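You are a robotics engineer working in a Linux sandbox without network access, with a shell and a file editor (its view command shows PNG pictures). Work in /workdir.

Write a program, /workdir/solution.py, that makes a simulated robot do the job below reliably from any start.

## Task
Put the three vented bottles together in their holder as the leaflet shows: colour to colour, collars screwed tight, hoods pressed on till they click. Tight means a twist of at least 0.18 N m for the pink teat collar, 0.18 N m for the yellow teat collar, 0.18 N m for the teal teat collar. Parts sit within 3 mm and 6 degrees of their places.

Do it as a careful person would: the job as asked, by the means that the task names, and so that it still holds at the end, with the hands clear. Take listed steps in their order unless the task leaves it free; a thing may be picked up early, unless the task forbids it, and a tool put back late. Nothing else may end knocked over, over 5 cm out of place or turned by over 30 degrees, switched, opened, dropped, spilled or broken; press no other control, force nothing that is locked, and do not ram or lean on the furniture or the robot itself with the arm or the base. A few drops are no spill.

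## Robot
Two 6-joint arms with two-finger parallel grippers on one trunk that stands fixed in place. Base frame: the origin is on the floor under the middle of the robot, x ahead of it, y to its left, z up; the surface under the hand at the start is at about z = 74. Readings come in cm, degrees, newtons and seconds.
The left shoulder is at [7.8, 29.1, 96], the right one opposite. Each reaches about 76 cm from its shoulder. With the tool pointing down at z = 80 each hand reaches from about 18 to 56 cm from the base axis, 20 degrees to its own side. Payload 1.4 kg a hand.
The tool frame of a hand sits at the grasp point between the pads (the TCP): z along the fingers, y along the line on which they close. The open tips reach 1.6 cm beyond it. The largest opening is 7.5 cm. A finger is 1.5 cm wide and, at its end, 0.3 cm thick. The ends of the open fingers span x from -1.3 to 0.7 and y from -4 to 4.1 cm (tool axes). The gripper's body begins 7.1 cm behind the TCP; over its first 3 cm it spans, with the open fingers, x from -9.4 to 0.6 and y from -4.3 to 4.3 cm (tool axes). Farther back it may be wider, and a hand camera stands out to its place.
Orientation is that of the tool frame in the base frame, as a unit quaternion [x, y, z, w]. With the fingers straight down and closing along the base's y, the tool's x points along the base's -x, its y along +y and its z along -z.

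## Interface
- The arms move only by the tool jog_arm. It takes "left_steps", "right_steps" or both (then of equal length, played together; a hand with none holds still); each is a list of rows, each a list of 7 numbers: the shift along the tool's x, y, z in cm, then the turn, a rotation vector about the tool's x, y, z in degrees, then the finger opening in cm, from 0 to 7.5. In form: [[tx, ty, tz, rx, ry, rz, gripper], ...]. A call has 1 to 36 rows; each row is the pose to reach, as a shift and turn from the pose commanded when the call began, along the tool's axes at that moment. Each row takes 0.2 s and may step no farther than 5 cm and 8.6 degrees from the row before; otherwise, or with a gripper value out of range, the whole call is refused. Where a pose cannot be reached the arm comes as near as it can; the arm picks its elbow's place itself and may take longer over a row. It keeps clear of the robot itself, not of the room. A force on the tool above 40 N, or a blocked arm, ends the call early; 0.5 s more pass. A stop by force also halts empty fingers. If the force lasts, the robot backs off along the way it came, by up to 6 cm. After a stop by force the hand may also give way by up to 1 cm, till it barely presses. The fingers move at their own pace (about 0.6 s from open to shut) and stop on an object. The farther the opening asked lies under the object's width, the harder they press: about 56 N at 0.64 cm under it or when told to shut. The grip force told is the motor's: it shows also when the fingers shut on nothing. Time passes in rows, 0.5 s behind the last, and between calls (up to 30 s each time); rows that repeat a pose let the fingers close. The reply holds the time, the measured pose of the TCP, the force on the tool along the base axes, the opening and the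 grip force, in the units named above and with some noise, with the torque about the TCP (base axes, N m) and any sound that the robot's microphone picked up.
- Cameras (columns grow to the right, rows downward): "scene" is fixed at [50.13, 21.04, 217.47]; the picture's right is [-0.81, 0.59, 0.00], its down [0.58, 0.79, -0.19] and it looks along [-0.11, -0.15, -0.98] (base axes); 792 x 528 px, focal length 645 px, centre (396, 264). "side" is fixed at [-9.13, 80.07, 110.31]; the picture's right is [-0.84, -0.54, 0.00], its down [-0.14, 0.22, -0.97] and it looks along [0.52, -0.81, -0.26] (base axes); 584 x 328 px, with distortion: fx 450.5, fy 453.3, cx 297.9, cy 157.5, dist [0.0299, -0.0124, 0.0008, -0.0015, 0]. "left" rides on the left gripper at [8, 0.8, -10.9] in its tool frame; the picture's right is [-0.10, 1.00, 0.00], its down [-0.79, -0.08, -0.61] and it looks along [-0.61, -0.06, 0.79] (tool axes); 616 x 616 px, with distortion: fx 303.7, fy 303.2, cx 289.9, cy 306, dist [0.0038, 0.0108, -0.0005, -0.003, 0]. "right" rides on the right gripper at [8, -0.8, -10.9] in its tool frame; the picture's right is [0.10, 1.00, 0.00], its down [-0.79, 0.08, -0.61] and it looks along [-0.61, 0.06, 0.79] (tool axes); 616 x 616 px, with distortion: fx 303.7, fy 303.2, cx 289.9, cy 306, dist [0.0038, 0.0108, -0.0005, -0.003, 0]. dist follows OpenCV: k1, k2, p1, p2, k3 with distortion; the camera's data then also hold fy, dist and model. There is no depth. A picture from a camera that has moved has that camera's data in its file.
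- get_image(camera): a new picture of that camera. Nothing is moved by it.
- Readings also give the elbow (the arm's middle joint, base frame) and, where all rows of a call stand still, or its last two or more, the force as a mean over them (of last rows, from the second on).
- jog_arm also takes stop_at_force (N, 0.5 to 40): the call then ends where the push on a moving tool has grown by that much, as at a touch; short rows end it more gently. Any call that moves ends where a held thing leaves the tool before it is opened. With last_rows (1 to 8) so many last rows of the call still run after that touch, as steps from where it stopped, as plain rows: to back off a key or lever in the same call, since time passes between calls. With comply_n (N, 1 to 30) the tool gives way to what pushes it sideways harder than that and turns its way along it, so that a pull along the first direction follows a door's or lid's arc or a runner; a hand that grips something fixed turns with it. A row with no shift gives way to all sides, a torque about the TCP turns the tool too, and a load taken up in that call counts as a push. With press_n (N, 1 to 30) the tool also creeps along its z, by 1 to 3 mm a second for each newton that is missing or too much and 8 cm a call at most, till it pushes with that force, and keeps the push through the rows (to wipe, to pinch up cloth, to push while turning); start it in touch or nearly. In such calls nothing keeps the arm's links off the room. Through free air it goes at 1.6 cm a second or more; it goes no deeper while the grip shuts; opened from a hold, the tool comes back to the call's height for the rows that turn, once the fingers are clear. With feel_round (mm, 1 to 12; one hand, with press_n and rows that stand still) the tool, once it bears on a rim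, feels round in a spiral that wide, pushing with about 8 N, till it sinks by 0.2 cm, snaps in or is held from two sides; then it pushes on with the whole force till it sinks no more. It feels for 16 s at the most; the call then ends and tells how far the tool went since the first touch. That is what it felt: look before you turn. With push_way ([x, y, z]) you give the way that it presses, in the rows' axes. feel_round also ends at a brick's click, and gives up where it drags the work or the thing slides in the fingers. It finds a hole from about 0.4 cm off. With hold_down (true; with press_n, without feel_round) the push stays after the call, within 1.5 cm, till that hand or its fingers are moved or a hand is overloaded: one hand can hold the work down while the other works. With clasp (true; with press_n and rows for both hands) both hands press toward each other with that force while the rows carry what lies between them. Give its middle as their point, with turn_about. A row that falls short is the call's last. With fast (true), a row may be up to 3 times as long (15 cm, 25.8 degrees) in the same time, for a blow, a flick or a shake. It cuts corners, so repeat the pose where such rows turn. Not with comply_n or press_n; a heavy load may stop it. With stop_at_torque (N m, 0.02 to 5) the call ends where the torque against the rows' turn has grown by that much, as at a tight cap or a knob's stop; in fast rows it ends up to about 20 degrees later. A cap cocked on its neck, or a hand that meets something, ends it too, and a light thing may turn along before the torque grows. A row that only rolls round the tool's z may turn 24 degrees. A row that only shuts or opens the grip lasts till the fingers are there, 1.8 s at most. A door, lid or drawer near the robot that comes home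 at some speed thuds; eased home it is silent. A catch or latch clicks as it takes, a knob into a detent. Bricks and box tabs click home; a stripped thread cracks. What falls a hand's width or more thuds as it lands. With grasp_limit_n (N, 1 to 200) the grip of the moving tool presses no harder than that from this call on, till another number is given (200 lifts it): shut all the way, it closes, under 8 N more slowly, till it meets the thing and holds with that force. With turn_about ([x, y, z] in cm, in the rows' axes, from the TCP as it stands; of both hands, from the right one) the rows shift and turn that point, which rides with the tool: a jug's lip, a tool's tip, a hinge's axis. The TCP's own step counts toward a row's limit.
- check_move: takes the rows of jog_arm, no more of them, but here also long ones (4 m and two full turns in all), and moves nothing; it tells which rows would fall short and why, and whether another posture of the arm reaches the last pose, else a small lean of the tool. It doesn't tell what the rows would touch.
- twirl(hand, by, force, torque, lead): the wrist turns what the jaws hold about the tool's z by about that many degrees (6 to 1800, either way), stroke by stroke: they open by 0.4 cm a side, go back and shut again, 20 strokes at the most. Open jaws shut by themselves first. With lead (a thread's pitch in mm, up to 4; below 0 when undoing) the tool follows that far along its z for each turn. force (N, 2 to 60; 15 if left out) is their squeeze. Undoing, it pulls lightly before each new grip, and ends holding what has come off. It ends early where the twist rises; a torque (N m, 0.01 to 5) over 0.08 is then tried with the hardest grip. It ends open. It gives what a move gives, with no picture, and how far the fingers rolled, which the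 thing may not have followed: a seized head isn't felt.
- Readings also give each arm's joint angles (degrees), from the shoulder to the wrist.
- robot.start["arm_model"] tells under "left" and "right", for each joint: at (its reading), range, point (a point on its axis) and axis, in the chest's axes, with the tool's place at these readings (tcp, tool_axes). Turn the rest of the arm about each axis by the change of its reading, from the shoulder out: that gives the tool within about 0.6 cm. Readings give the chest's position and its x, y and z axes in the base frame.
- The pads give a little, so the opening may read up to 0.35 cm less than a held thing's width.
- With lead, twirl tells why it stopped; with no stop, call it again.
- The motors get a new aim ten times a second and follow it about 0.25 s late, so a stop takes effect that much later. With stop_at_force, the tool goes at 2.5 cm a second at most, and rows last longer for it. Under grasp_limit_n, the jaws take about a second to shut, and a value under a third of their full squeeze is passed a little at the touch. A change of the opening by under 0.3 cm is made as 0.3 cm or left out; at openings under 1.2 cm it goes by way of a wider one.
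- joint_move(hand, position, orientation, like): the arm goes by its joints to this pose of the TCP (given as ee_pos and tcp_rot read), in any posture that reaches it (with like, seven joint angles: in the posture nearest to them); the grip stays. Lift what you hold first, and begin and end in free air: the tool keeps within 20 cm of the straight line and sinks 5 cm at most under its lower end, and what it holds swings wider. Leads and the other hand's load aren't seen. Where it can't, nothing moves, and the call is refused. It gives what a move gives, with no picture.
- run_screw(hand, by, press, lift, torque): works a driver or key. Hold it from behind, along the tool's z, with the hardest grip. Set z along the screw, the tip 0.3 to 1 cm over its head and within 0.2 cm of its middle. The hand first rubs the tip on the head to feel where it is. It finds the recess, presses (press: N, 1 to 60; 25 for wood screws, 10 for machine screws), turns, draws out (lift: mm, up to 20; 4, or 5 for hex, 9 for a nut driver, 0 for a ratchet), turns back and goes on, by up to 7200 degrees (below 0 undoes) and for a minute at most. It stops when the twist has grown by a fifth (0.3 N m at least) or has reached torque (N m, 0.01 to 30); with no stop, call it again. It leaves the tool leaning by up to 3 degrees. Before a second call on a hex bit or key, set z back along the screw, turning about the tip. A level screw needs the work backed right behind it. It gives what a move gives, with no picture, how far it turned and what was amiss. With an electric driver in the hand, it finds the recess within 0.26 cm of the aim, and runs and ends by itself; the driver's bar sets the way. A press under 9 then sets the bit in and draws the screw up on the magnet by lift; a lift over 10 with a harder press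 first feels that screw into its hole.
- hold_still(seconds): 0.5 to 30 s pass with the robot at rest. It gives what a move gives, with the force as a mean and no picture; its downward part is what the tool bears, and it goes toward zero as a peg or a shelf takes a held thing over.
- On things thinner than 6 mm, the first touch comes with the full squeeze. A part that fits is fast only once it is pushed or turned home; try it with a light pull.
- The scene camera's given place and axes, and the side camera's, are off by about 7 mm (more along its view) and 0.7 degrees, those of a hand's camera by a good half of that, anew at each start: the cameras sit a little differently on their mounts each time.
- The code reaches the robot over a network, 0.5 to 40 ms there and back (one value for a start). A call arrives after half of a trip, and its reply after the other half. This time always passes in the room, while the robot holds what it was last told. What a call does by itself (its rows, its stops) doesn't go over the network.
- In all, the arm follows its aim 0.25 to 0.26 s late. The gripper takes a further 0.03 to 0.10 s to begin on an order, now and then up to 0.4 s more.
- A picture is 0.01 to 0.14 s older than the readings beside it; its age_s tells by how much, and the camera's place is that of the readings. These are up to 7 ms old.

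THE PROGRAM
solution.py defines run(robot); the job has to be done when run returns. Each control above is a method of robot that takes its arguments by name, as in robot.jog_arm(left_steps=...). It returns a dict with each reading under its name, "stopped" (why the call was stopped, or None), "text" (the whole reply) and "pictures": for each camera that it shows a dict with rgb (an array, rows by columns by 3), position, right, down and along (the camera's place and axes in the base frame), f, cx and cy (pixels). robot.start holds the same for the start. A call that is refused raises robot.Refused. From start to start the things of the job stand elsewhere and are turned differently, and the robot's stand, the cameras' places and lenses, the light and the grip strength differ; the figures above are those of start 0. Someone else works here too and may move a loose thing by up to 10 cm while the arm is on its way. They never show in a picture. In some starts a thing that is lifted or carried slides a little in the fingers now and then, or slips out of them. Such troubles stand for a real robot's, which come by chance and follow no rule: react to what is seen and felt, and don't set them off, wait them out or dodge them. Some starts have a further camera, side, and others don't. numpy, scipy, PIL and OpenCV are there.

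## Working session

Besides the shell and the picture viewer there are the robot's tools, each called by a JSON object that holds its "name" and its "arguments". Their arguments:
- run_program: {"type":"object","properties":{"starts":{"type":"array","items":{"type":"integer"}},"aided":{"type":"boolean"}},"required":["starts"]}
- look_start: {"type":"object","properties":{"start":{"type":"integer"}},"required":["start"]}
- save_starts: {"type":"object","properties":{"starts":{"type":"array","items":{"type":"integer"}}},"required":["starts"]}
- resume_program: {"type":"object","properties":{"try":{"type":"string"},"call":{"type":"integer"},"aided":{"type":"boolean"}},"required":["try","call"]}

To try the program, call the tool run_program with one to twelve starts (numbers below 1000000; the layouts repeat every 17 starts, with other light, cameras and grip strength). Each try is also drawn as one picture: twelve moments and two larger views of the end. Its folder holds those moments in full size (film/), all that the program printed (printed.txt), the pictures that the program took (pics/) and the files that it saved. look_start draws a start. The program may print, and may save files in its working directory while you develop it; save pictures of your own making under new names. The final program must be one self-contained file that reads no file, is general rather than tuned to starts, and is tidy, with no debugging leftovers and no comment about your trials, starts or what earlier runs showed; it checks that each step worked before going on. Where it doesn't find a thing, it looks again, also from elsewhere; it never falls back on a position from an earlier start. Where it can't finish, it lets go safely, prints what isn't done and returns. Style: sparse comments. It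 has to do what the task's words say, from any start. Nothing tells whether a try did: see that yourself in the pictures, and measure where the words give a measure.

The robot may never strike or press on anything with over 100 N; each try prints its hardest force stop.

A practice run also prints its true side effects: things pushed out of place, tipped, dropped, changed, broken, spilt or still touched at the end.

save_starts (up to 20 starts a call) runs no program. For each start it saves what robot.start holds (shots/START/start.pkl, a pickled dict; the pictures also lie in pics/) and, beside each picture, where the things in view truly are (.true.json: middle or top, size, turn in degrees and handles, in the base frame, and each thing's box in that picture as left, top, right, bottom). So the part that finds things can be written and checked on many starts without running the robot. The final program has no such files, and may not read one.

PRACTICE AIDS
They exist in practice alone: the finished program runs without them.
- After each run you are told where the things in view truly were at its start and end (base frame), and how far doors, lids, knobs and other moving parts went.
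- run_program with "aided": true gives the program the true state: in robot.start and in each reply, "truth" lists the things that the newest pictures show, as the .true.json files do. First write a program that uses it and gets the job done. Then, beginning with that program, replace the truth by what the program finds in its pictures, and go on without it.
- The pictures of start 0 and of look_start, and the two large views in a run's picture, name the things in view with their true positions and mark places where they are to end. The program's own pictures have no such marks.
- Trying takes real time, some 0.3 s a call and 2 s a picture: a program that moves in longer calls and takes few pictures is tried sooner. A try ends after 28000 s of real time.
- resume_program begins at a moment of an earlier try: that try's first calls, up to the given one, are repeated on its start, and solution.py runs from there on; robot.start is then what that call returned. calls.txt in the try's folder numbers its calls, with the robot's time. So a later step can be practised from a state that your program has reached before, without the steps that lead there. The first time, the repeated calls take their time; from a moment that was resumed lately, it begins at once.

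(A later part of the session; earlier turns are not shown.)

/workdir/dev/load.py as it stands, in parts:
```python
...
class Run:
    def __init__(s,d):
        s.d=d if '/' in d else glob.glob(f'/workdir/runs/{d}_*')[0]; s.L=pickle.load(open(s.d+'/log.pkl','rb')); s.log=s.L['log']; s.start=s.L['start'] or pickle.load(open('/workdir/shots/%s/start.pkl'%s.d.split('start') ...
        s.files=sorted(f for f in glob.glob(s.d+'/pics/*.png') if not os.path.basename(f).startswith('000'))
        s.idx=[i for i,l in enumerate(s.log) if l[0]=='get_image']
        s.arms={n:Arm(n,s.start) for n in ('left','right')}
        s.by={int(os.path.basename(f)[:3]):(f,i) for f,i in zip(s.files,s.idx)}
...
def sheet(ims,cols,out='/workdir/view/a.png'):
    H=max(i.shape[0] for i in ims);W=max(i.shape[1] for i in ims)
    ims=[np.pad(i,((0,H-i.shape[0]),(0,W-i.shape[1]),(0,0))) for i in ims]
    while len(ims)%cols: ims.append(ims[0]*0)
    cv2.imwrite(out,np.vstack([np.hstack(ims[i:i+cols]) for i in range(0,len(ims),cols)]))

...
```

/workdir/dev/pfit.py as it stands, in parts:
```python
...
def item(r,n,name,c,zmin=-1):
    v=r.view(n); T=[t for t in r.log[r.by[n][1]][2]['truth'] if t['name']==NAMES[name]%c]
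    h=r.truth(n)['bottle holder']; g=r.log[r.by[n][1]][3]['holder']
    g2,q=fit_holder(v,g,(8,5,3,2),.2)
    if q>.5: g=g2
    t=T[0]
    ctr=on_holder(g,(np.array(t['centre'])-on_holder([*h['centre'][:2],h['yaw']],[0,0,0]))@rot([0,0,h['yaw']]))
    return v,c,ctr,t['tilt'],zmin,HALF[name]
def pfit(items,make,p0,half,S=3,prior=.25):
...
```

{"name": "resume_program", "arguments": {"try": "runs/017_start0", "call": 158, "aided": true}}

```text
start 0: the program ran to its end; ended at 818 s after 266 calls; force stops 0; side effects: vb hood pink is still touched; picture: runs/018_start0/film.png
truly, at the start (base frame, cm): bottle holder middle [43.8, 3.2, 75.8], turned -118.0 degrees; pink vented bottle middle [38.4, 27.5, 79.2], turned -104.0 degrees; vent tube middle [47.6, 40.5, 80.2], turned -91.0 degrees; yellow vented bottle middle [26.8, 21.9, 79.2], turned -70.0 degrees; vent tube middle [47.6, 35.0, 80.2], turned -91.0 degrees; teal vented bottle middle [25.9, 36.5, 79.2], turned -63.0 degrees; vent tube middle [47.5, 29.5, 80.2], turned -91.0 degrees; pink teat collar middle [22.6, -25.9, 76.6], turned -4.0 degrees; pink bottle hood middle [42.6, -14.4, 76.3], turned -16.0 degrees; yellow teat collar middle [31.8, -15.1, 76.6], turned 30.0 degrees; yellow bottle hood middle [50.1, -35.3, 76.3], turned -37.0 degrees; teal teat collar middle [31.9, -26.9, 76.6], turned -22.0 degrees; teal bottle hood middle [52.9, -21.4, 76.3], turned 18.0 degrees; drying stand middle [47.6, 35.0, 78.8], turned -91.0 degrees; leaflet middle [68.9, 6.5, 87.3], turned -86.0 degrees
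truly, at the end (base frame, cm): bottle holder middle [43.8, 3.2, 75.8], turned -118.0 degrees; pink vented bottle middle [47.7, 10.3, 80.3], turned -179.0 degrees; vent tube middle [40.1, -3.7, 82.0], turned 133.0 degrees; yellow vented bottle middle [43.9, 3.1, 80.3], turned -160.0 degrees; vent tube middle [47.7, 10.3, 82.0], turned -125.0 degrees; teal vented bottle middle [40.1, -3.7, 80.3], turned 146.0 degrees; vent tube middle [43.8, 3.1, 82.0], turned 121.0 degrees; pink teat collar middle [47.7, 10.3, 86.9], turned 44.0 degrees; pink bottle hood middle [47.1, 9.8, 93.0], turned -3.0 degrees; yellow teat collar middle [43.9, 3.1, 86.9], turned 69.0 degrees; yellow bottle hood middle [50.1, -35.3, 76.3], turned -37.0 degrees; teal teat collar middle [40.1, -3.7, 86.9], turned 59.0 degrees; teal bottle hood middle [52.9, -21.4, 76.3], turned 18.0 degrees; leaflet middle [68.9, 6.5, 87.3], turned -86.0 degrees; drying stand middle [47.5, 35.2, 78.8], turned -90.0 degrees
   0.01 -0.12  0.  ]
[400]       settle [-0.14 -0.1  -0.27] [ 0.34 -0.06 -0.03 -0.01 -0.11  0.19]
[401]       settle [ 0.09 -0.01  0.25] [ 0.31  0.05 -0.58  0.38 -0.2   0.13]
[402]       settle [0.   0.02 0.01] [ 0.37  0.1  -0.34  0.17 -0.19  0.13]
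[403]       held teal bottle [ 0.01 -0.   -0.01] [-0.  0.  0.] [(0.88)] ERR [-0.24 -0.23  0.31] tilt 0
[403]       holder [-0.    0.02  0.01] 0.95
[403]    over teal bottle [0.03 0.02] 1.01 0.12 TRUE miss [0.26 0.26] tilt 0 foot 78.3
[404]    down [-0.11 -0.07 -0.06] [0.3 0.  0.6]
[405]    down [-0.18 -0.07  0.22] [ 0.4 -0.8  4.1]
[409]       holder [ 0.   -0.01  0.08] 0.95
[409]    check teal bottle [-0.15 -0.05  0.39] 0.17 0.73 ERR [-0.21 -0.22  0.39] tilt 0
[409] MARK install hood pink
[409]    plan pink hood right [ 3.02 54.87 40.  ] 24.48 38.98
[409]       cross right [ 41.1  -14.38  81.47] [((0.0), 93), ((0.0), 95)]
[411]    pick pink hood [0. 0. 0.] 0.0 ERR [-7.02 -2.08 -0.05] tilt 0
[412]       cross right [ 33.46 -16.61 103.  ] [((0.0), 103)]
[414]       at pink hood [ 48.56 -12.14  74.  ] [(1.0), (0.91)] ERR [ 0.04 -0.26 -0.05] tilt 0
[414]       at yellow hood [ 48.87 -35.67  74.  ] [(1.0), (1.0)] ERR [-0.02 -0.29 -0.05] tilt 0
[414]       at teal hood [ 51.87 -21.81  74.  ] [(1.0), (1.0)] ERR [-0.01 -0.29 -0.05] tilt 0
[414]    plan pink hood right [ 2.66 23.08 40.  ] 22.77 46.15
[414]       cross right [ 47.97 -12.39  81.47] [((0.0), 103)]
[416]    pick pink hood [-0.07 -0.02 -0.05] 0.95 ERR [-0.02 -0.28 -0.1 ] tilt 0
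[419]    grip [-0.1  -0.17 -0.22] 4.2
[420]       cross right [46.33  9.75 92.84] [((0.8), 93), ((0.0), 95)]
[422]       held pink hood [ 0.26  0.25 -0.28] [-0.03 -0.02 -0.  ] [(0.89)] ERR [ 0.31  0.26 -0.12] tilt 0
[422]       holder [0.2  0.27 0.28] 0.29
Trying again: the holder is not where it was.
[422]       cross right [46.14  9.55 93.16] [((0.0), 93)]
[424]       held pink hood [-0. -0.  0.] [ 0.  0. -0.] [(0.89)] ERR [ 0.39  0.32 -0.07] tilt 2
[424]       holder [0.07 0.07 0.26] 0.35
Trying again: the holder is not where it was.
Traceback (most recent call last):
  File "solution.py", line 1479, in run
    try: experiment(rig, spy)
         ~~~~~~~~~~^^^^^^^^^^
  File "solution.py", line 1507, in experiment
    g.work()
    ~~~~~~^^
  File "solution.py", line 1395, in work
    self.persist(self.install, part)
    ~~~~~~~~~~~~^^^^^^^^^^^^^^^^^^^^
  File "solution.py", line 1384, in persist
    raise Trouble(f"gave up on the {part}")
<run_path>.Trouble: gave up on the pink hood
```

```bash
cd /workdir/dev; grep -v "settle" ../runs/018*/printed.txt | cut -c1-230 | head -190
```

```text
[158] MARK install collar pink
[158]    plan pink collar right [12.26 95.18 40.  ] 14.59 16.16
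[158]       cross left [ 28.  40. 101.] [((0.0), 101)]
[159]       cross right [ 21.69 -26.57  82.1 ] [((0.0), 107), ((0.0), 109), ((0.0), 111)]
[161]    pick pink collar [-0.39 -0.07  0.25] 0.81 ERR [-0.18 -0.46  0.21] tilt 0
[164]    grip [-0.21 -0.14 -0.12] 4.3
[165]       cross right [46.34  9.85 89.95] [((3.6), 90), ((0.0), 92)]
[167]       held pink collar [-0.01  0.02 -0.21] [ 0.   -0.01 -0.  ] [(0.78)] ERR [ 0.03  0.18 -0.07] tilt 1
[167]       holder [0.04 0.18 0.  ] 0.54
[167]       seat pink bottle [-0.13  0.01  0.09] [ 0. -0.  1.] 0.71 ERR [-0.06 -0.04  0.09] tilt 0
[167]    over pink collar [ 0.04 -0.43] 0.97 0.66 TRUE miss [ 0.  -0.5] tilt 1 foot 88.1
[172]       held pink collar [-0.01  0.01 -0.  ] [ 0. -0. -0.] [(0.76)] ERR [ 0.01 -0.01 -0.09] tilt 0
[172]       holder [0.01 0.01 0.26] 0.55
[172]       seat pink bottle [-0.15 -0.06  0.13] [0. 0. 1.] 0.67 ERR [-0.09 -0.09  0.13] tilt 0
[172]    over pink collar [0.12 0.05] 0.94 0.31 TRUE miss [0. 0.] tilt 0 foot 88.1
[173]    down [ 0.05  0.04 -0.16] [-0.2 -1.4  2. ]
[174]    down [ 0.02 -0.01 -0.07] [0.5 0.  3.6]
[178]       holder [ 0.1   0.03 -0.21] 0.52
[178]       seat pink bottle [-0.26 -0.1   0.17] [ 0. -0.  1.] 0.74 ERR [-0.18 -0.15  0.17] tilt 0
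[178]    check pink collar [0.12 0.07 0.04] 0.75 0.83 ERR [-0.04 -0.08 -0.05] tilt 0
[178] MARK screw collar pink
[178]    screw left 20 70 45.61
[178]       cross right [ 28. -40. 101.] [((0.0), 101)]
[179]       cross left [46.93 10.16 93.09] [((0.0), 101)]
[181]       holder [-0.09  0.04 -0.13] 0.79
[181]       seat pink collar [-0.11 -0.04  0.04] [-0.   -0.01  1.  ] 0.84 ERR [-0.05 -0.11 -0.04] tilt 0
[188]    stroke 140.0 [-0.09 -0.24  0.07] [0.06 0.02 0.07] TRUE rel -36.0 bottle 180.0 [47.4, 10.3, 80.3] tilt 0 dz 7.0 age 0 0
[193]    stroke 280.0 [-0.16 -0.26  0.15] [-0.03 -0.01  0.04] TRUE rel -173.0 bottle 177.0 [47.4, 10.3, 80.3] tilt 0 dz 6.9 age 0 0
[198]    stroke 420.0 [-0.23 -0.25  0.02] [-0.02 -0.02  0.04] TRUE rel 50.0 bottle 173.0 [47.4, 10.3, 80.3] tilt 0 dz 6.8 age 0 0
[203]    stroke 560.0 [-0.11 -0.28 -0.16] [-0.01  0.04  0.  ] TRUE rel -86.0 bottle 169.0 [47.4, 10.3, 80.3] tilt 0 dz 6.6 age 0 0
[208]    stroke 660.0 [ 0.12 -0.38 -0.21] [ 0.02 -0.04  0.  ] TRUE rel -137.0 bottle 120.0 [47.6, 10.2, 80.3] tilt 0 dz 6.5 age 0 0
[208] MARK run down pink
[210]       held pink bottle [-0.07  0.02  0.49] [-0.    0.01  0.  ] [(0.87)] ERR [-0.18  0.06  0.59] tilt 1
[210]       cross left [ 30.13   7.86 102.49] [((0.0), 102)]
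[211]       cross right [25.12  1.46 95.57] [((0.0), 101)]
[213]    meet [ 0.08  0.22 -0.23] [ 0.01 -0.01  1.  ] 0.66 ERR [-0.12  0.11  0.32] tilt 1
[217]    helper 4.69 [-0.4 -2.6  0.5] [ 2.2 -1.5  1.1] TRUE rel -137.0 bottle 153.0 [30.2, 7.6, 96.6] tilt 0 dz 6.6 age 0 0
[217] MARK both pink
[218]    twist 2.5 0.28 [ 2.2 -2.9  2.1] [-0.02 -0.06 -0.12] [-1.8 -1.4  0.4] -1.7
[219]    twist 3.7 0.41 [-0.4 -1.8  0.1] [-0.05 -0.04 -0.28] [-1.7 -0.9  0.1] -1.96
[220] TRUE rel -137.0 bottle 152.0 [30.4, 7.4, 96.6] tilt 0 dz 6.6 age 0 0
[223]       cross right [ 28. -40. 101.] [((0.0), 101)]
[224]       cross left [47.29 10.36 89.89] [((0.0), 102)]
[226]       held pink bottle [ 0.11  0.   -0.06] [-0.01 -0.   -0.  ] [(0.91)] ERR [-0.31 -0.1   0.47] tilt 0
[226]       holder [ 0.02 -0.08  0.24] 0.78
[226]    over pink bottle [-0.32 -0.22] 1.67 0.55 TRUE miss [-0.06 -0.16] tilt 0 foot 78.9
[230]       held pink bottle [-0.02 -0.    0.05] [-0. -0. -0.] [(0.9)] ERR [-0.39 -0.3   0.47] tilt 0
[230]       holder [-0.09 -0.18 -0.07] 0.79
[230]    over pink bottle [0.07 0.22] 1.17 0.39 TRUE miss [0.34 0.34] tilt 0 foot 78.3
[232]       held pink bottle [-0.    0.   -0.01] [ 0. -0.  0.] [(0.91)] ERR [-0.34 -0.12  0.56] tilt 1
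[232]       holder [-0.02  0.02 -0.07] 0.78
[232]    over pink bottle [0.02 0.01] 1.06 0.09 TRUE miss [0.34 0.14] tilt 1 foot 78.2
[233]    down [-0.19  0.06 -0.02] [0.4 0.4 1. ]
[234]    down [-0.22  0.02  0.36] [ 2.  -1.6  5.5]
[238]       holder [0.12 0.08 0.04] 0.84
[238]    check pink bottle [-0.05 -0.03  0.27] 0.85 0.7 ERR [-0.21 -0.06  0.27] tilt 0
[238] MARK install collar yellow
[238]    plan yellow collar right [ 0.37 31.03 25.  ] 30.59 28.96
[238]       cross left [ 28.  40. 101.] [((0.0), 101)]
[239]       cross right [ 30.57 -15.48  82.24] [((0.0), 101)]
[241]    pick yellow collar [-0.15  0.1   0.  ] 0.86 ERR [-0.17 -0.33 -0.03] tilt 0
[244]    grip [ 0.04 -0.35 -0.08] 4.39
[245]       cross right [42.72  3.06 90.12] [((2.9), 90), ((0.0), 92)]
[247]       held yellow collar [ 0.04  0.04 -0.25] [ 0.03  0.02 -0.  ] [(0.85)] ERR [ 0.   -0.01 -0.16] tilt 1
[247]       holder [-0.04 -0.03 -0.02] 0.84
[247]       seat yellow bottle [-0.11 -0.06  0.04] [-0. -0.  1.] 0.72 ERR [-0.12 -0.07  0.04] tilt 0
[247]    over yellow collar [ 0.19 -0.15] 1.08 1.93 TRUE miss [ 0.1 -0.2] tilt 1 foot 88.3
[253]       held yellow collar [ 0.   -0.01 -0.  ] [0. 0. 0.] [(0.85)] ERR [ 0.05  0.03 -0.2 ] tilt 2
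[253]       holder [-0.04  0.03  0.14] 0.83
[253]       seat yellow bottle [-0.13 -0.07  0.04] [ 0. -0.  1.] 0.71 ERR [-0.12 -0.08  0.04] tilt 0
[253]    over yellow collar [0.02 0.09] 1.04 0.16 TRUE miss [-0.2  0. ] tilt 2 foot 88.2
[254]    down [-0.03 -0.03  0.01] [ 0.3 -0.5  0.8]
[255]    down [-0.04  0.05 -0.12] [2.2 1.6 5.5]
[259]       holder [0.12 0.04 0.02] 0.9
[259]       seat yellow bottle [-0.12 -0.    0.11] [ 0.   -0.01  1.  ] 0.67 ERR [-0.1  -0.15  0.11] tilt 0
[259]    check yellow collar [0.05 0.03 0.09] 0.65 0.82 ERR [-0.07 -0.14  0.  ] tilt 0
[259] MARK screw collar yellow
[259]    screw left 20 70 45.86
[259]       cross right [ 28. -40. 101.] [((0.0), 101)]
[260]       cross left [43.01  3.12 93.09] [((0.0), 101)]
[262]       holder [ 0.02  0.06 -0.02] 0.88
[262]       seat yellow collar [-0.02  0.01  0.09] [-0.   -0.01  1.  ] 0.86 ERR [-0.03 -0.11  0.  ] tilt 0
[269]    stroke 140.0 [-0.13 -0.18 -0.08] [-0.06 -0.07  0.02] TRUE rel -26.0 bottle -94.0 [43.8, 3.3, 80.5] tilt 1 dz 7.1 age 0 0
[274]    stroke 280.0 [-0.39 -0.32 -0.03] [-0.05  0.02  0.07] TRUE rel -162.0 bottle -99.0 [43.7, 3.2, 80.3] tilt 0 dz 6.9 age 0 0
[279]    stroke 420.0 [-0.17 -0.38 -0.1 ] [0.04 0.   0.04] TRUE rel 61.0 bottle -102.0 [43.9, 3.2, 80.5] tilt 0 dz 6.7 age 0 0
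[284]    stroke 560.0 [-0.29 -0.34 -0.3 ] [ 0.05 -0.03  0.07] TRUE rel -74.0 bottle -107.0 [43.7, 3.2, 80.3] tilt 0 dz 6.6 age 0 0
[289]    stroke 660.0 [ 0.01 -0.49 -0.37] [0.   0.02 0.08] TRUE rel -130.0 bottle -151.0 [43.9, 3.1, 80.3] tilt 0 dz 6.5 age 0 0
[289] MARK run down yellow
[291]       held yellow bottle [-0.16  0.04  0.4 ] [-0.    0.01  0.  ] [(0.88)] ERR [-0.18  0.11  0.58] tilt 1
[291]       cross left [ 30.26   7.8  102.41] [((0.0), 102)]
[292]       cross right [25.26  1.56 95.64] [((0.0), 101)]
[294]    meet [0.34 0.68 0.08] [ 0.01 -0.05  1.  ] 0.61 ERR [0.11 0.49 0.61] tilt 1
[298]    helper 4.67 [-1.4 -2.1 -0.3] [ 2.  -1.1  1.2] TRUE rel -131.0 bottle -108.0 [30.3, 7.7, 96.7] tilt 0 dz 6.6 age 0 0
[298] MARK both yellow
[299]    twist 2.5 0.27 [ 2.2 -2.   2.7] [ 0.06 -0.09 -0.18] [-1.8 -2.9  0.2] -1.44
[300]    twist 3.7 0.45 [ 0.4 -2.1  1.4] [-0.06 -0.18 -0.29] [-1.2 -2.2  0.1] -1.76
[301] TRUE rel -131.0 bottle -109.0 [30.5, 7.5, 96.8] tilt 1 dz 6.5 age 0 0
[304]       cross right [ 28. -40. 101.] [((0.0), 101)]
[305]       cross left [43.31  3.04 89.81] [((0.0), 102)]
[307]       held yellow bottle [-0.01 -0.07  0.06] [-0.    0.01 -0.  ] [(0.85)] ERR [-0.17  0.14  0.58] tilt 0
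[307]       holder [-0.13 -0.19 -0.11] 0.74
[307]    over yellow bottle [-0.47 -0.15] 1.18 0.98 TRUE miss [-0.4 -0.4] tilt 0 foot 78.3
[312]       held yellow bottle [-0.   -0.02 -0.04] [ 0. -0.  0.] [(0.84)] ERR [-0.2   0.11  0.49] tilt 1
[312]       holder [-0.15 -0.15 -0.16] 0.71
[312]    over yellow bottle [0.15 0.17] 0.99 0.07 TRUE miss [ 0.2 -0.1] tilt 1 foot 78.2
[314]       held yellow bottle [0.   0.   0.01] [-0.  0. -0.] [(0.84)] ERR [-0.03  0.34  0.54] tilt 1
[314]       holder [ 0.04 -0.01 -0.08] 0.69
[314]    over yellow bottle [0.05 0.06] 0.94 0.28 TRUE miss [ 0.1 -0.3] tilt 1 foot 78.1
[315]    down [-0.01  0.15  0.13] [0.1 0.  1.5]
[316]    down [-0.07  0.19  0.4 ] [ 1.3 -1.2  5.7]
[320]       holder [ 0.07 -0.04 -0.1 ] 0.88
[320]    check yellow bottle [0.02 0.1  0.39] 0.4 0.75 ERR [-0.08  0.2   0.39] tilt 0
[320] MARK install collar teal
[320]    plan teal collar right [ 0.56 26.84 25.  ] 6.72 25.05
[320]       cross left [ 28.  40. 101.] [((0.0), 101)]
[321]       cross right [ 30.5  -27.26  82.24] [((0.0), 101)]
[323]    pick teal collar [-0.12  0.    0.15] 0.87 ERR [ 0.18 -0.22  0.12] tilt 0
[326]    grip [-0.28 -0.19 -0.19] 4.32
[327]       cross right [38.51 -4.24 90.02] [((0.7), 90), ((0.0), 92)]
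[329]       held teal collar [-0.07 -0.01 -0.29] [ 0.03  0.02 -0.  ] [(0.86)] ERR [ 0.2   0.19 -0.19] tilt 0
[329]       holder [0.07 0.16 0.38] 0.9
[329]       seat teal bottle [-0.16 -0.08  0.06] [ 0.01 -0.    1.  ] 0.78 ERR [-0.07 -0.06  0.06] tilt 0
[329]    over teal collar [ 0.08 -0.22] 0.95 1.84 TRUE miss [ 0.  -0.3] tilt 0 foot 88.2
[333]       held teal collar [ 0.02  0.02 -0.  ] [-0. -0. -0.] [(0.8)] ERR [ 0.06  0.08 -0.23] tilt 2
[333]       holder [-0.07  0.03  0.09] 0.9
[333]       seat teal bottle [-0.17 -0.1   0.08] [ 0.01 -0.    1.  ] 0.77 ERR [-0.09 -0.07  0.08] tilt 0
[333]    over teal collar [ 0.12 -0.07] 1.1 0.55 TRUE miss [-0.1 -0.2] tilt 2 foot 88.2
[334]    down [-0.01 -0.01 -0.07] [0.4 0.8 1.1]
[335]    down [0.49 0.23 0.61] [-0.3 -0.9  5.4]
Trying again: the teal collar does not go down into its place.
[336]       cross right [38.57 -4.11 90.29] [((0.0), 91)]
[338]       held teal collar [-0.01  0.   -0.  ] [ 0. -0.  0.] [(0.84)] ERR [ 0.14 -0.09 -0.2 ] tilt 2
[338]       holder [ 0.11 -0.09 -0.15] 0.99
[338]       seat teal bottle [-0.16 -0.08  0.09] [ 0.01 -0.    1.  ] 0.76 ERR [-0.18 -0.05  0.09] tilt 0
[338]    over teal collar [0.22 0.04] 1.23 0.2 TRUE miss [0. 0.] tilt 2 foot 88.4
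[342]       held teal collar [ 0.01  0.   -0.  ] [-0.  0. -0.] [(0.8)] ERR [-0.03  0.13 -0.13] tilt 2
[342]       holder [-0.1   0.09  0.16] 0.89
[342]       seat teal bottle [-0.16 -0.08  0.09] [ 0.01 -0.    1.  ] 0.78 ERR [-0.18 -0.05  0.09] tilt 0
[342]    over teal collar [0.14 0.01] 1.01 0.19 TRUE miss [-0.1 -0.1] tilt 2 foot 88.2
[343]    down [ 0.05 -0.07 -0.01] [ 1.3 -0.7  1.5]
[344]    down [-0.06 -0.06 -0.13] [-0.7 -0.8  4.7]
[348]       holder [ 0.04  0.02 -0.05] 0.94
[348]       seat teal bottle [-0.14 -0.1   0.11] [ 0.01 -0.01  1.  ] 0.71 ERR [-0.16 -0.1   0.11] tilt 0
[348]    check teal collar [0.09 0.02 0.03] 0.17 0.87 ERR [-0.06 -0.08 -0.05] tilt 0
[348] MARK screw collar teal
[348]    screw right 20 70 42.38
[348]       cross right [39.44 -4.15 93.09] [((0.0), 93)]
[350]       holder [-0.13  0.07 -0.18] 0.95
[350]       seat teal collar [ 0.04 -0.13  0.  ] [ 0.01 -0.    1.  ] 0.87 ERR [ 0.01 -0.09 -0.08] tilt 0
[356]    stroke 140.0 [ 0.1  -0.26 -0.21] [ 0.06 -0.03  0.02] TRUE rel 14.0 bottle 178.0 [40.1, -3.9, 80.3] tilt 0 dz 7.1 age 0 0
[361]    stroke 280.0 [ 0.24 -0.19 -0.29] [ 0.08 -0.01  0.02] TRUE rel -122.0 bottle 173.0 [40.1, -3.9, 80.3] tilt 1 dz 6.9 age 0 0
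[366]    stroke 420.0 [ 0.05 -0.18 -0.42] [ 0.02 -0.07  0.08] TRUE rel 100.0 bottle 170.0 [39.9, -3.8, 80.3] tilt 1 dz 6.8 age 0 0
[371]    stroke 560.0 [ 0.07 -0.18 -0.43] [ 0.05 -0.03  0.04] TRUE rel -36.0 bottle 166.0 [40.0, -3.9, 80.4] tilt 0 dz 6.6 age 0 0
[376]    stroke 660.0 [ 0.22 -0.06 -0.7 ] [ 0.   -0.06  0.04] TRUE rel -88.0 bottle 117.0 [40.1, -3.9, 80.3] tilt 0 dz 6.5 age 0 0
[376] MARK run down teal
[378]       held teal bottle [-0.1  -0.14  0.26] [-0.01 -0.    0.  ] [(0.87)] ERR [-0.15 -0.24  0.38] tilt 1
[378]       cross right [ 30.04  -7.88 102.23] [((0.0), 102)]
[379]       cross left [25.8  -1.57 95.11] [((0.0), 101)]
[381]    meet [ 0.05  0.69 -0.43] [0.02 0.01 1.  ] 0.72 ERR [0.07 0.36 0.08] tilt 1
[385]    helper 4.74 [-1.3  1.5  0.7] [2.  0.4 0.3] TRUE rel -88.0 bottle 171.0 [30.6, -8.4, 96.2] tilt 2 dz 6.6 age 0 0
[385] MARK both teal
[386]    twist 2.5 0.21 [2.7 0.  1.3] [ 0.    0.05 -0.08] [-0.6  1.   1.2] -1.32
[387]    twist 3.7 0.42 [2.1 0.3 1.7] [ 0.    0.1  -0.25] [0.2 1.7 1.5] -1.77
[388] TRUE rel -88.0 bottle 170.0 [30.4, -8.5, 96.2] tilt 2 dz 6.5 age 0 0
[391]       cross left [ 28.  40. 101.] [((0.0), 101)]
[392]       cross right [39.26 -3.64 89.63] [((0.0), 102)]
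[394]       held teal bottle [-0.09 -0.07 -0.01] [ 0.01  0.01 -0.  ] [(0.87)] ERR [ 0.03 -0.47  0.31] tilt 1
[394]       holder [ 0.24 -0.23 -0.14] 1.0
[394]    over teal bottle [-0.28  0.07] 1.31 0.65 TRUE miss [-0.04  0.36] tilt 1 foot 78.6
[398]       held teal bottle [ 0.01  0.   -0.02] [0. 0. 0.] [(0.88)] ERR [-0.39 -0.01  0.39] tilt 1
[398]       holder [-0.17  0.18  0.25] 0.9
[398]    over teal bottle [ 0.09 -0.21] 0.89 0.08 TRUE miss [ 0.36 -0.04] tilt 1 foot 78.2
[403]       held teal bottle [ 0.01 -0.   -0.01] [-0.  0.  0.] [(0.88)] ERR [-0.24 -0.23  0.31] tilt 0
[403]       holder [-0.    0.02  0.01] 0.95
[403]    over teal bottle [0.03 0.02] 1.01 0.12 TRUE miss [0.26 0.26] tilt 0 foot 78.3
[404]    down [-0.11 -0.07 -0.06] [0.3 0.  0.6]
[405]    down [-0.18 -0.07  0.22] [ 0.4 -0.8  4.1]
[409]       holder [ 0.   -0.01  0.08] 0.95
[409]    check teal bottle [-0.15 -0.05  0.39] 0.17 0.73 ERR [-0.21 -0.22  0.39] tilt 0
[409] MARK install hood pink
[409]    plan pink hood right [ 3.02 54.87 40.  ] 24.48 38.98
[409]       cross right [ 41.1  -14.38  81.47] [((0.0), 93), ((0.0), 95)]
[411]    pick pink hood [0. 0. 0.] 0.0 ERR [-7.02 -2.08 -0.05] tilt 0
[412]       cross right [ 33.46 -16.61 103.  ] [((0.0), 103)]
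[414]       at pink hood [ 48.56 -12.14  74.  ] [(1.0), (0.91)] ERR [ 0.04 -0.26 -0.05] tilt 0
[414]       at yellow hood [ 48.87 -35.67  74.  ] [(1.0), (1.0)] ERR [-0.02 -0.29 -0.05] tilt 0
[414]       at teal hood [ 51.87 -21.81  74.  ] [(1.0), (1.0)] ERR [-0.01 -0.29 -0.05] tilt 0
[414]    plan pink hood right [ 2.66 23.08 40.  ] 22.77 46.15
[414]       cross right [ 47.97 -12.39  81.47] [((0.0), 103)]
[416]    pick pink hood [-0.07 -0.02 -0.05] 0.95 ERR [-0.02 -0.28 -0.1 ] tilt 0
```

View /workdir/runs/018_start0/film.png

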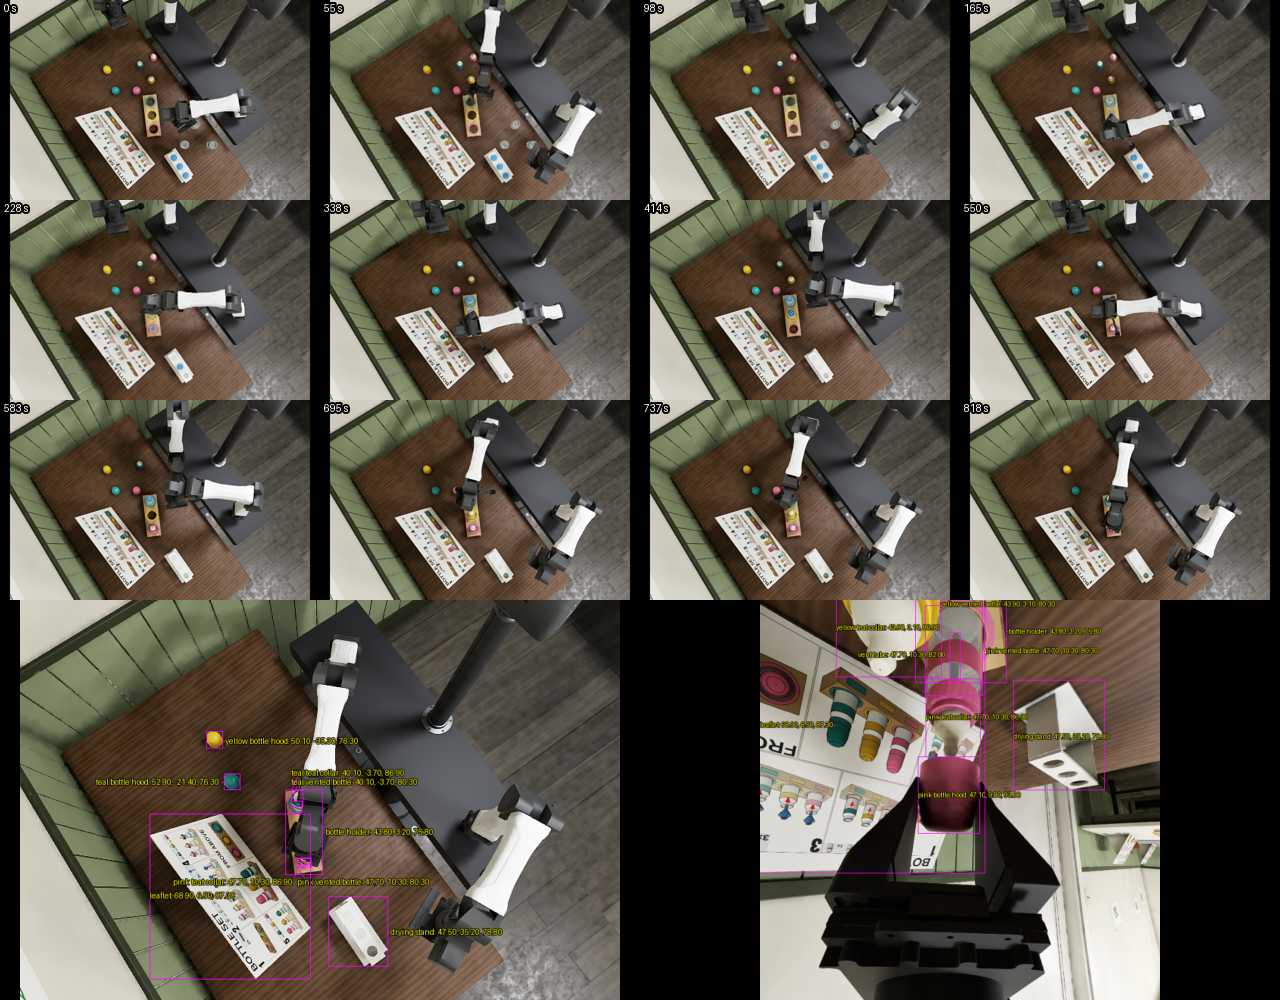

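```bash
cd /workdir/dev && cat >> load.py <<'EOF'
def pic_at(r,call): return min(r.by,key=lambda k:abs(r.by[k][1]+1+r.L['first']-call))
EOF
ls ../runs/018*/pics/*.png | wc -l; python3 - <<'EOF'
exec(open('/workdir/dev/load.py').read())
r=Run('018'); print(len(r.files),len(r.idx),[os.path.basename(f) for f in r.files][:12],r.idx[:12])
EOF
cat > t_pf.py <<'EOF'
exec(open('/workdir/dev/pfit.py').read())
r=Run('018')
its=[item(r,pic_at(r,n),'bottle',c,z) for n,c,z in ((226,'pink',-1),(232,'pink',-1),(307,'yellow',-1),(314,'yellow',-1),(394,'teal',-1),(403,'teal',-1),(213,'pink',-1),(381,'teal',-1),(238,'pink',3),(320,'yellow',3),(409,'teal',3),(424,'pink',3))]
def make(p):
    c=9.15
    return [(0,0,w),(p[0],0,w),(p[1],.3,w),(p[1],p[2],o),(p[5],p[2]+.01,o),(p[5],p[3],o),(p[1],p[3]+.01,w),(p[1],p[4],w),(1.73,8.81,w),(1.73,p[6],o),(p[7],p[6],o),(p[7],p[8],o),(1.96,p[8]+.1,o),(1.96,p[9],o),(1.43,p[9],w),(1.49,c+2.56,w),(1.34,c+3.13,w),(.52,c+3.98,w),(.61,c+4.73,w),(.41,c+5.13,w),(0,c+5.13,w)]
ims=pfit(its,make,[2.2,2.35,5.51,7.72,8.1,2.39,9.15,2.23,10.47,11.15],170,1)
sheet(ims,4)
EOF
time python3 t_pf.py
```

```text
63
63 62 ['190_left.png', '193_right.png', '200_right.png', '206_right.png', '212_right.png', '216_left.png', '224_scene.png', '229_scene.png', '234_scene.png', '239_scene.png', '244_scene.png', '246_left.png'] [2, 8, 13, 19, 22, 29, 34, 39, 44, 49, 51, 54]
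[ 2.34  2.4   5.58  7.77  8.09  2.44  9.18  2.25 10.45 11.17] med [0.82 0.3  0.74 0.22 0.62 0.24 0.99 0.65 0.55 0.93 0.98 0.63]
[[-0.01  0.02 -0.01  0.05 -0.01]
 [ 0.05 -0.11  0.01 -0.    0.36]
 [ 0.02  0.02 -0.01  0.01 -0.01]
 [ 0.05 -0.03  0.02  0.49 -0.2 ]
 [-0.01 -0.   -0.01 -0.03 -0.01]
 [-0.   -0.01 -0.08 -0.02 -0.01]
 [ 0.05 -0.02 -0.02 -0.42 -0.4 ]
 [ 0.01  0.03 -0.   -0.16  0.02]
 [-0.   -0.02  0.   -0.01 -0.01]
 [ 0.03 -0.02  0.01  0.02  0.01]
 [-0.02  0.03  0.   -0.04 -0.01]
 [-0.15  0.06 -0.08 -0.05 -0.17]]
real	1m12.627s
user	1m20.856s
sys	0m0.389s
```

View /workdir/view/a.png

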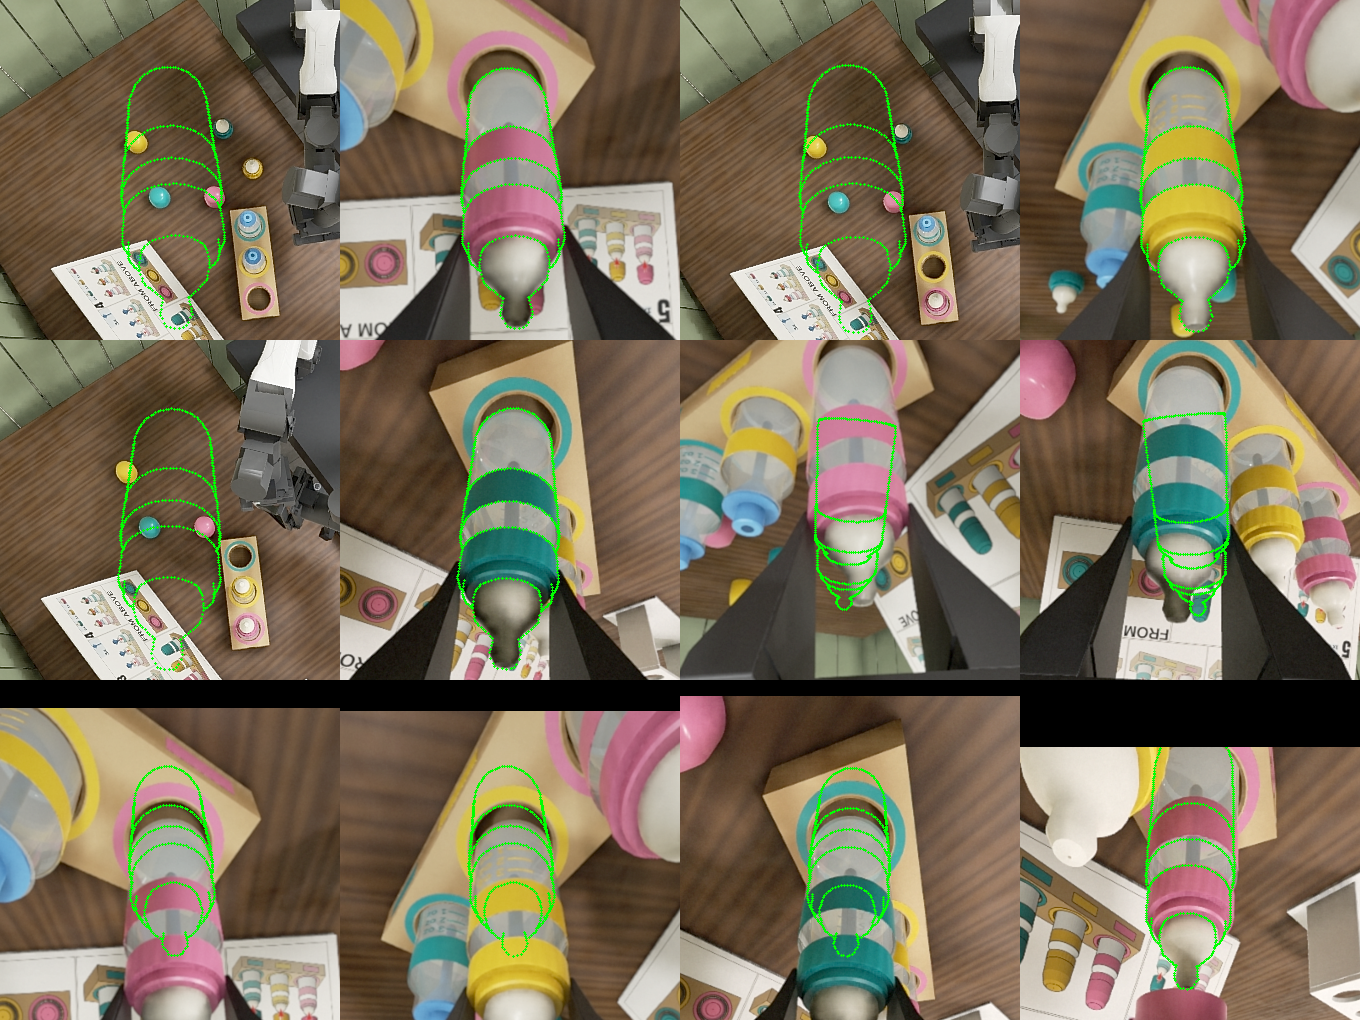

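```bash
cd /workdir/dev && sed -i "s/        s.arms={n:Arm/        s.files=s.files[len(s.files)-len(s.idx):]\n        s.arms={n:Arm/" load.py && time python3 t_pf.py
```

```text
[ 2.15  2.39  5.65  7.82  8.03  2.43  9.23  2.25 10.45 11.2 ] med [0.24 0.24 0.27 0.19 1.05 0.2  0.57 0.64 0.25 0.21 0.22 0.26]
[[-0.   -0.1  -0.03 -0.18 -0.01]
 [-0.   -0.11 -0.   -0.01  0.55]
 [-0.11 -0.17  0.05 -0.18  0.18]
 [ 0.04  0.03  0.02  0.61 -0.18]
 [ 0.08 -0.18 -0.02 -1.19 -0.39]
 [-0.05 -0.05 -0.08 -0.08  0.08]
 [-0.11  0.04  0.09 -0.08 -0.01]
 [ 0.15  0.07  0.06 -0.48  0.12]
 [ 0.04  0.01  0.06  0.08  0.06]
 [ 0.03 -0.01  0.06  0.03  0.1 ]
 [-0.03 -0.08 -0.03  0.11  0.01]
 [-0.01  0.01 -0.03  0.07  0.01]]
real	2m11.805s
user	2m19.885s
sys	0m6.318s
```

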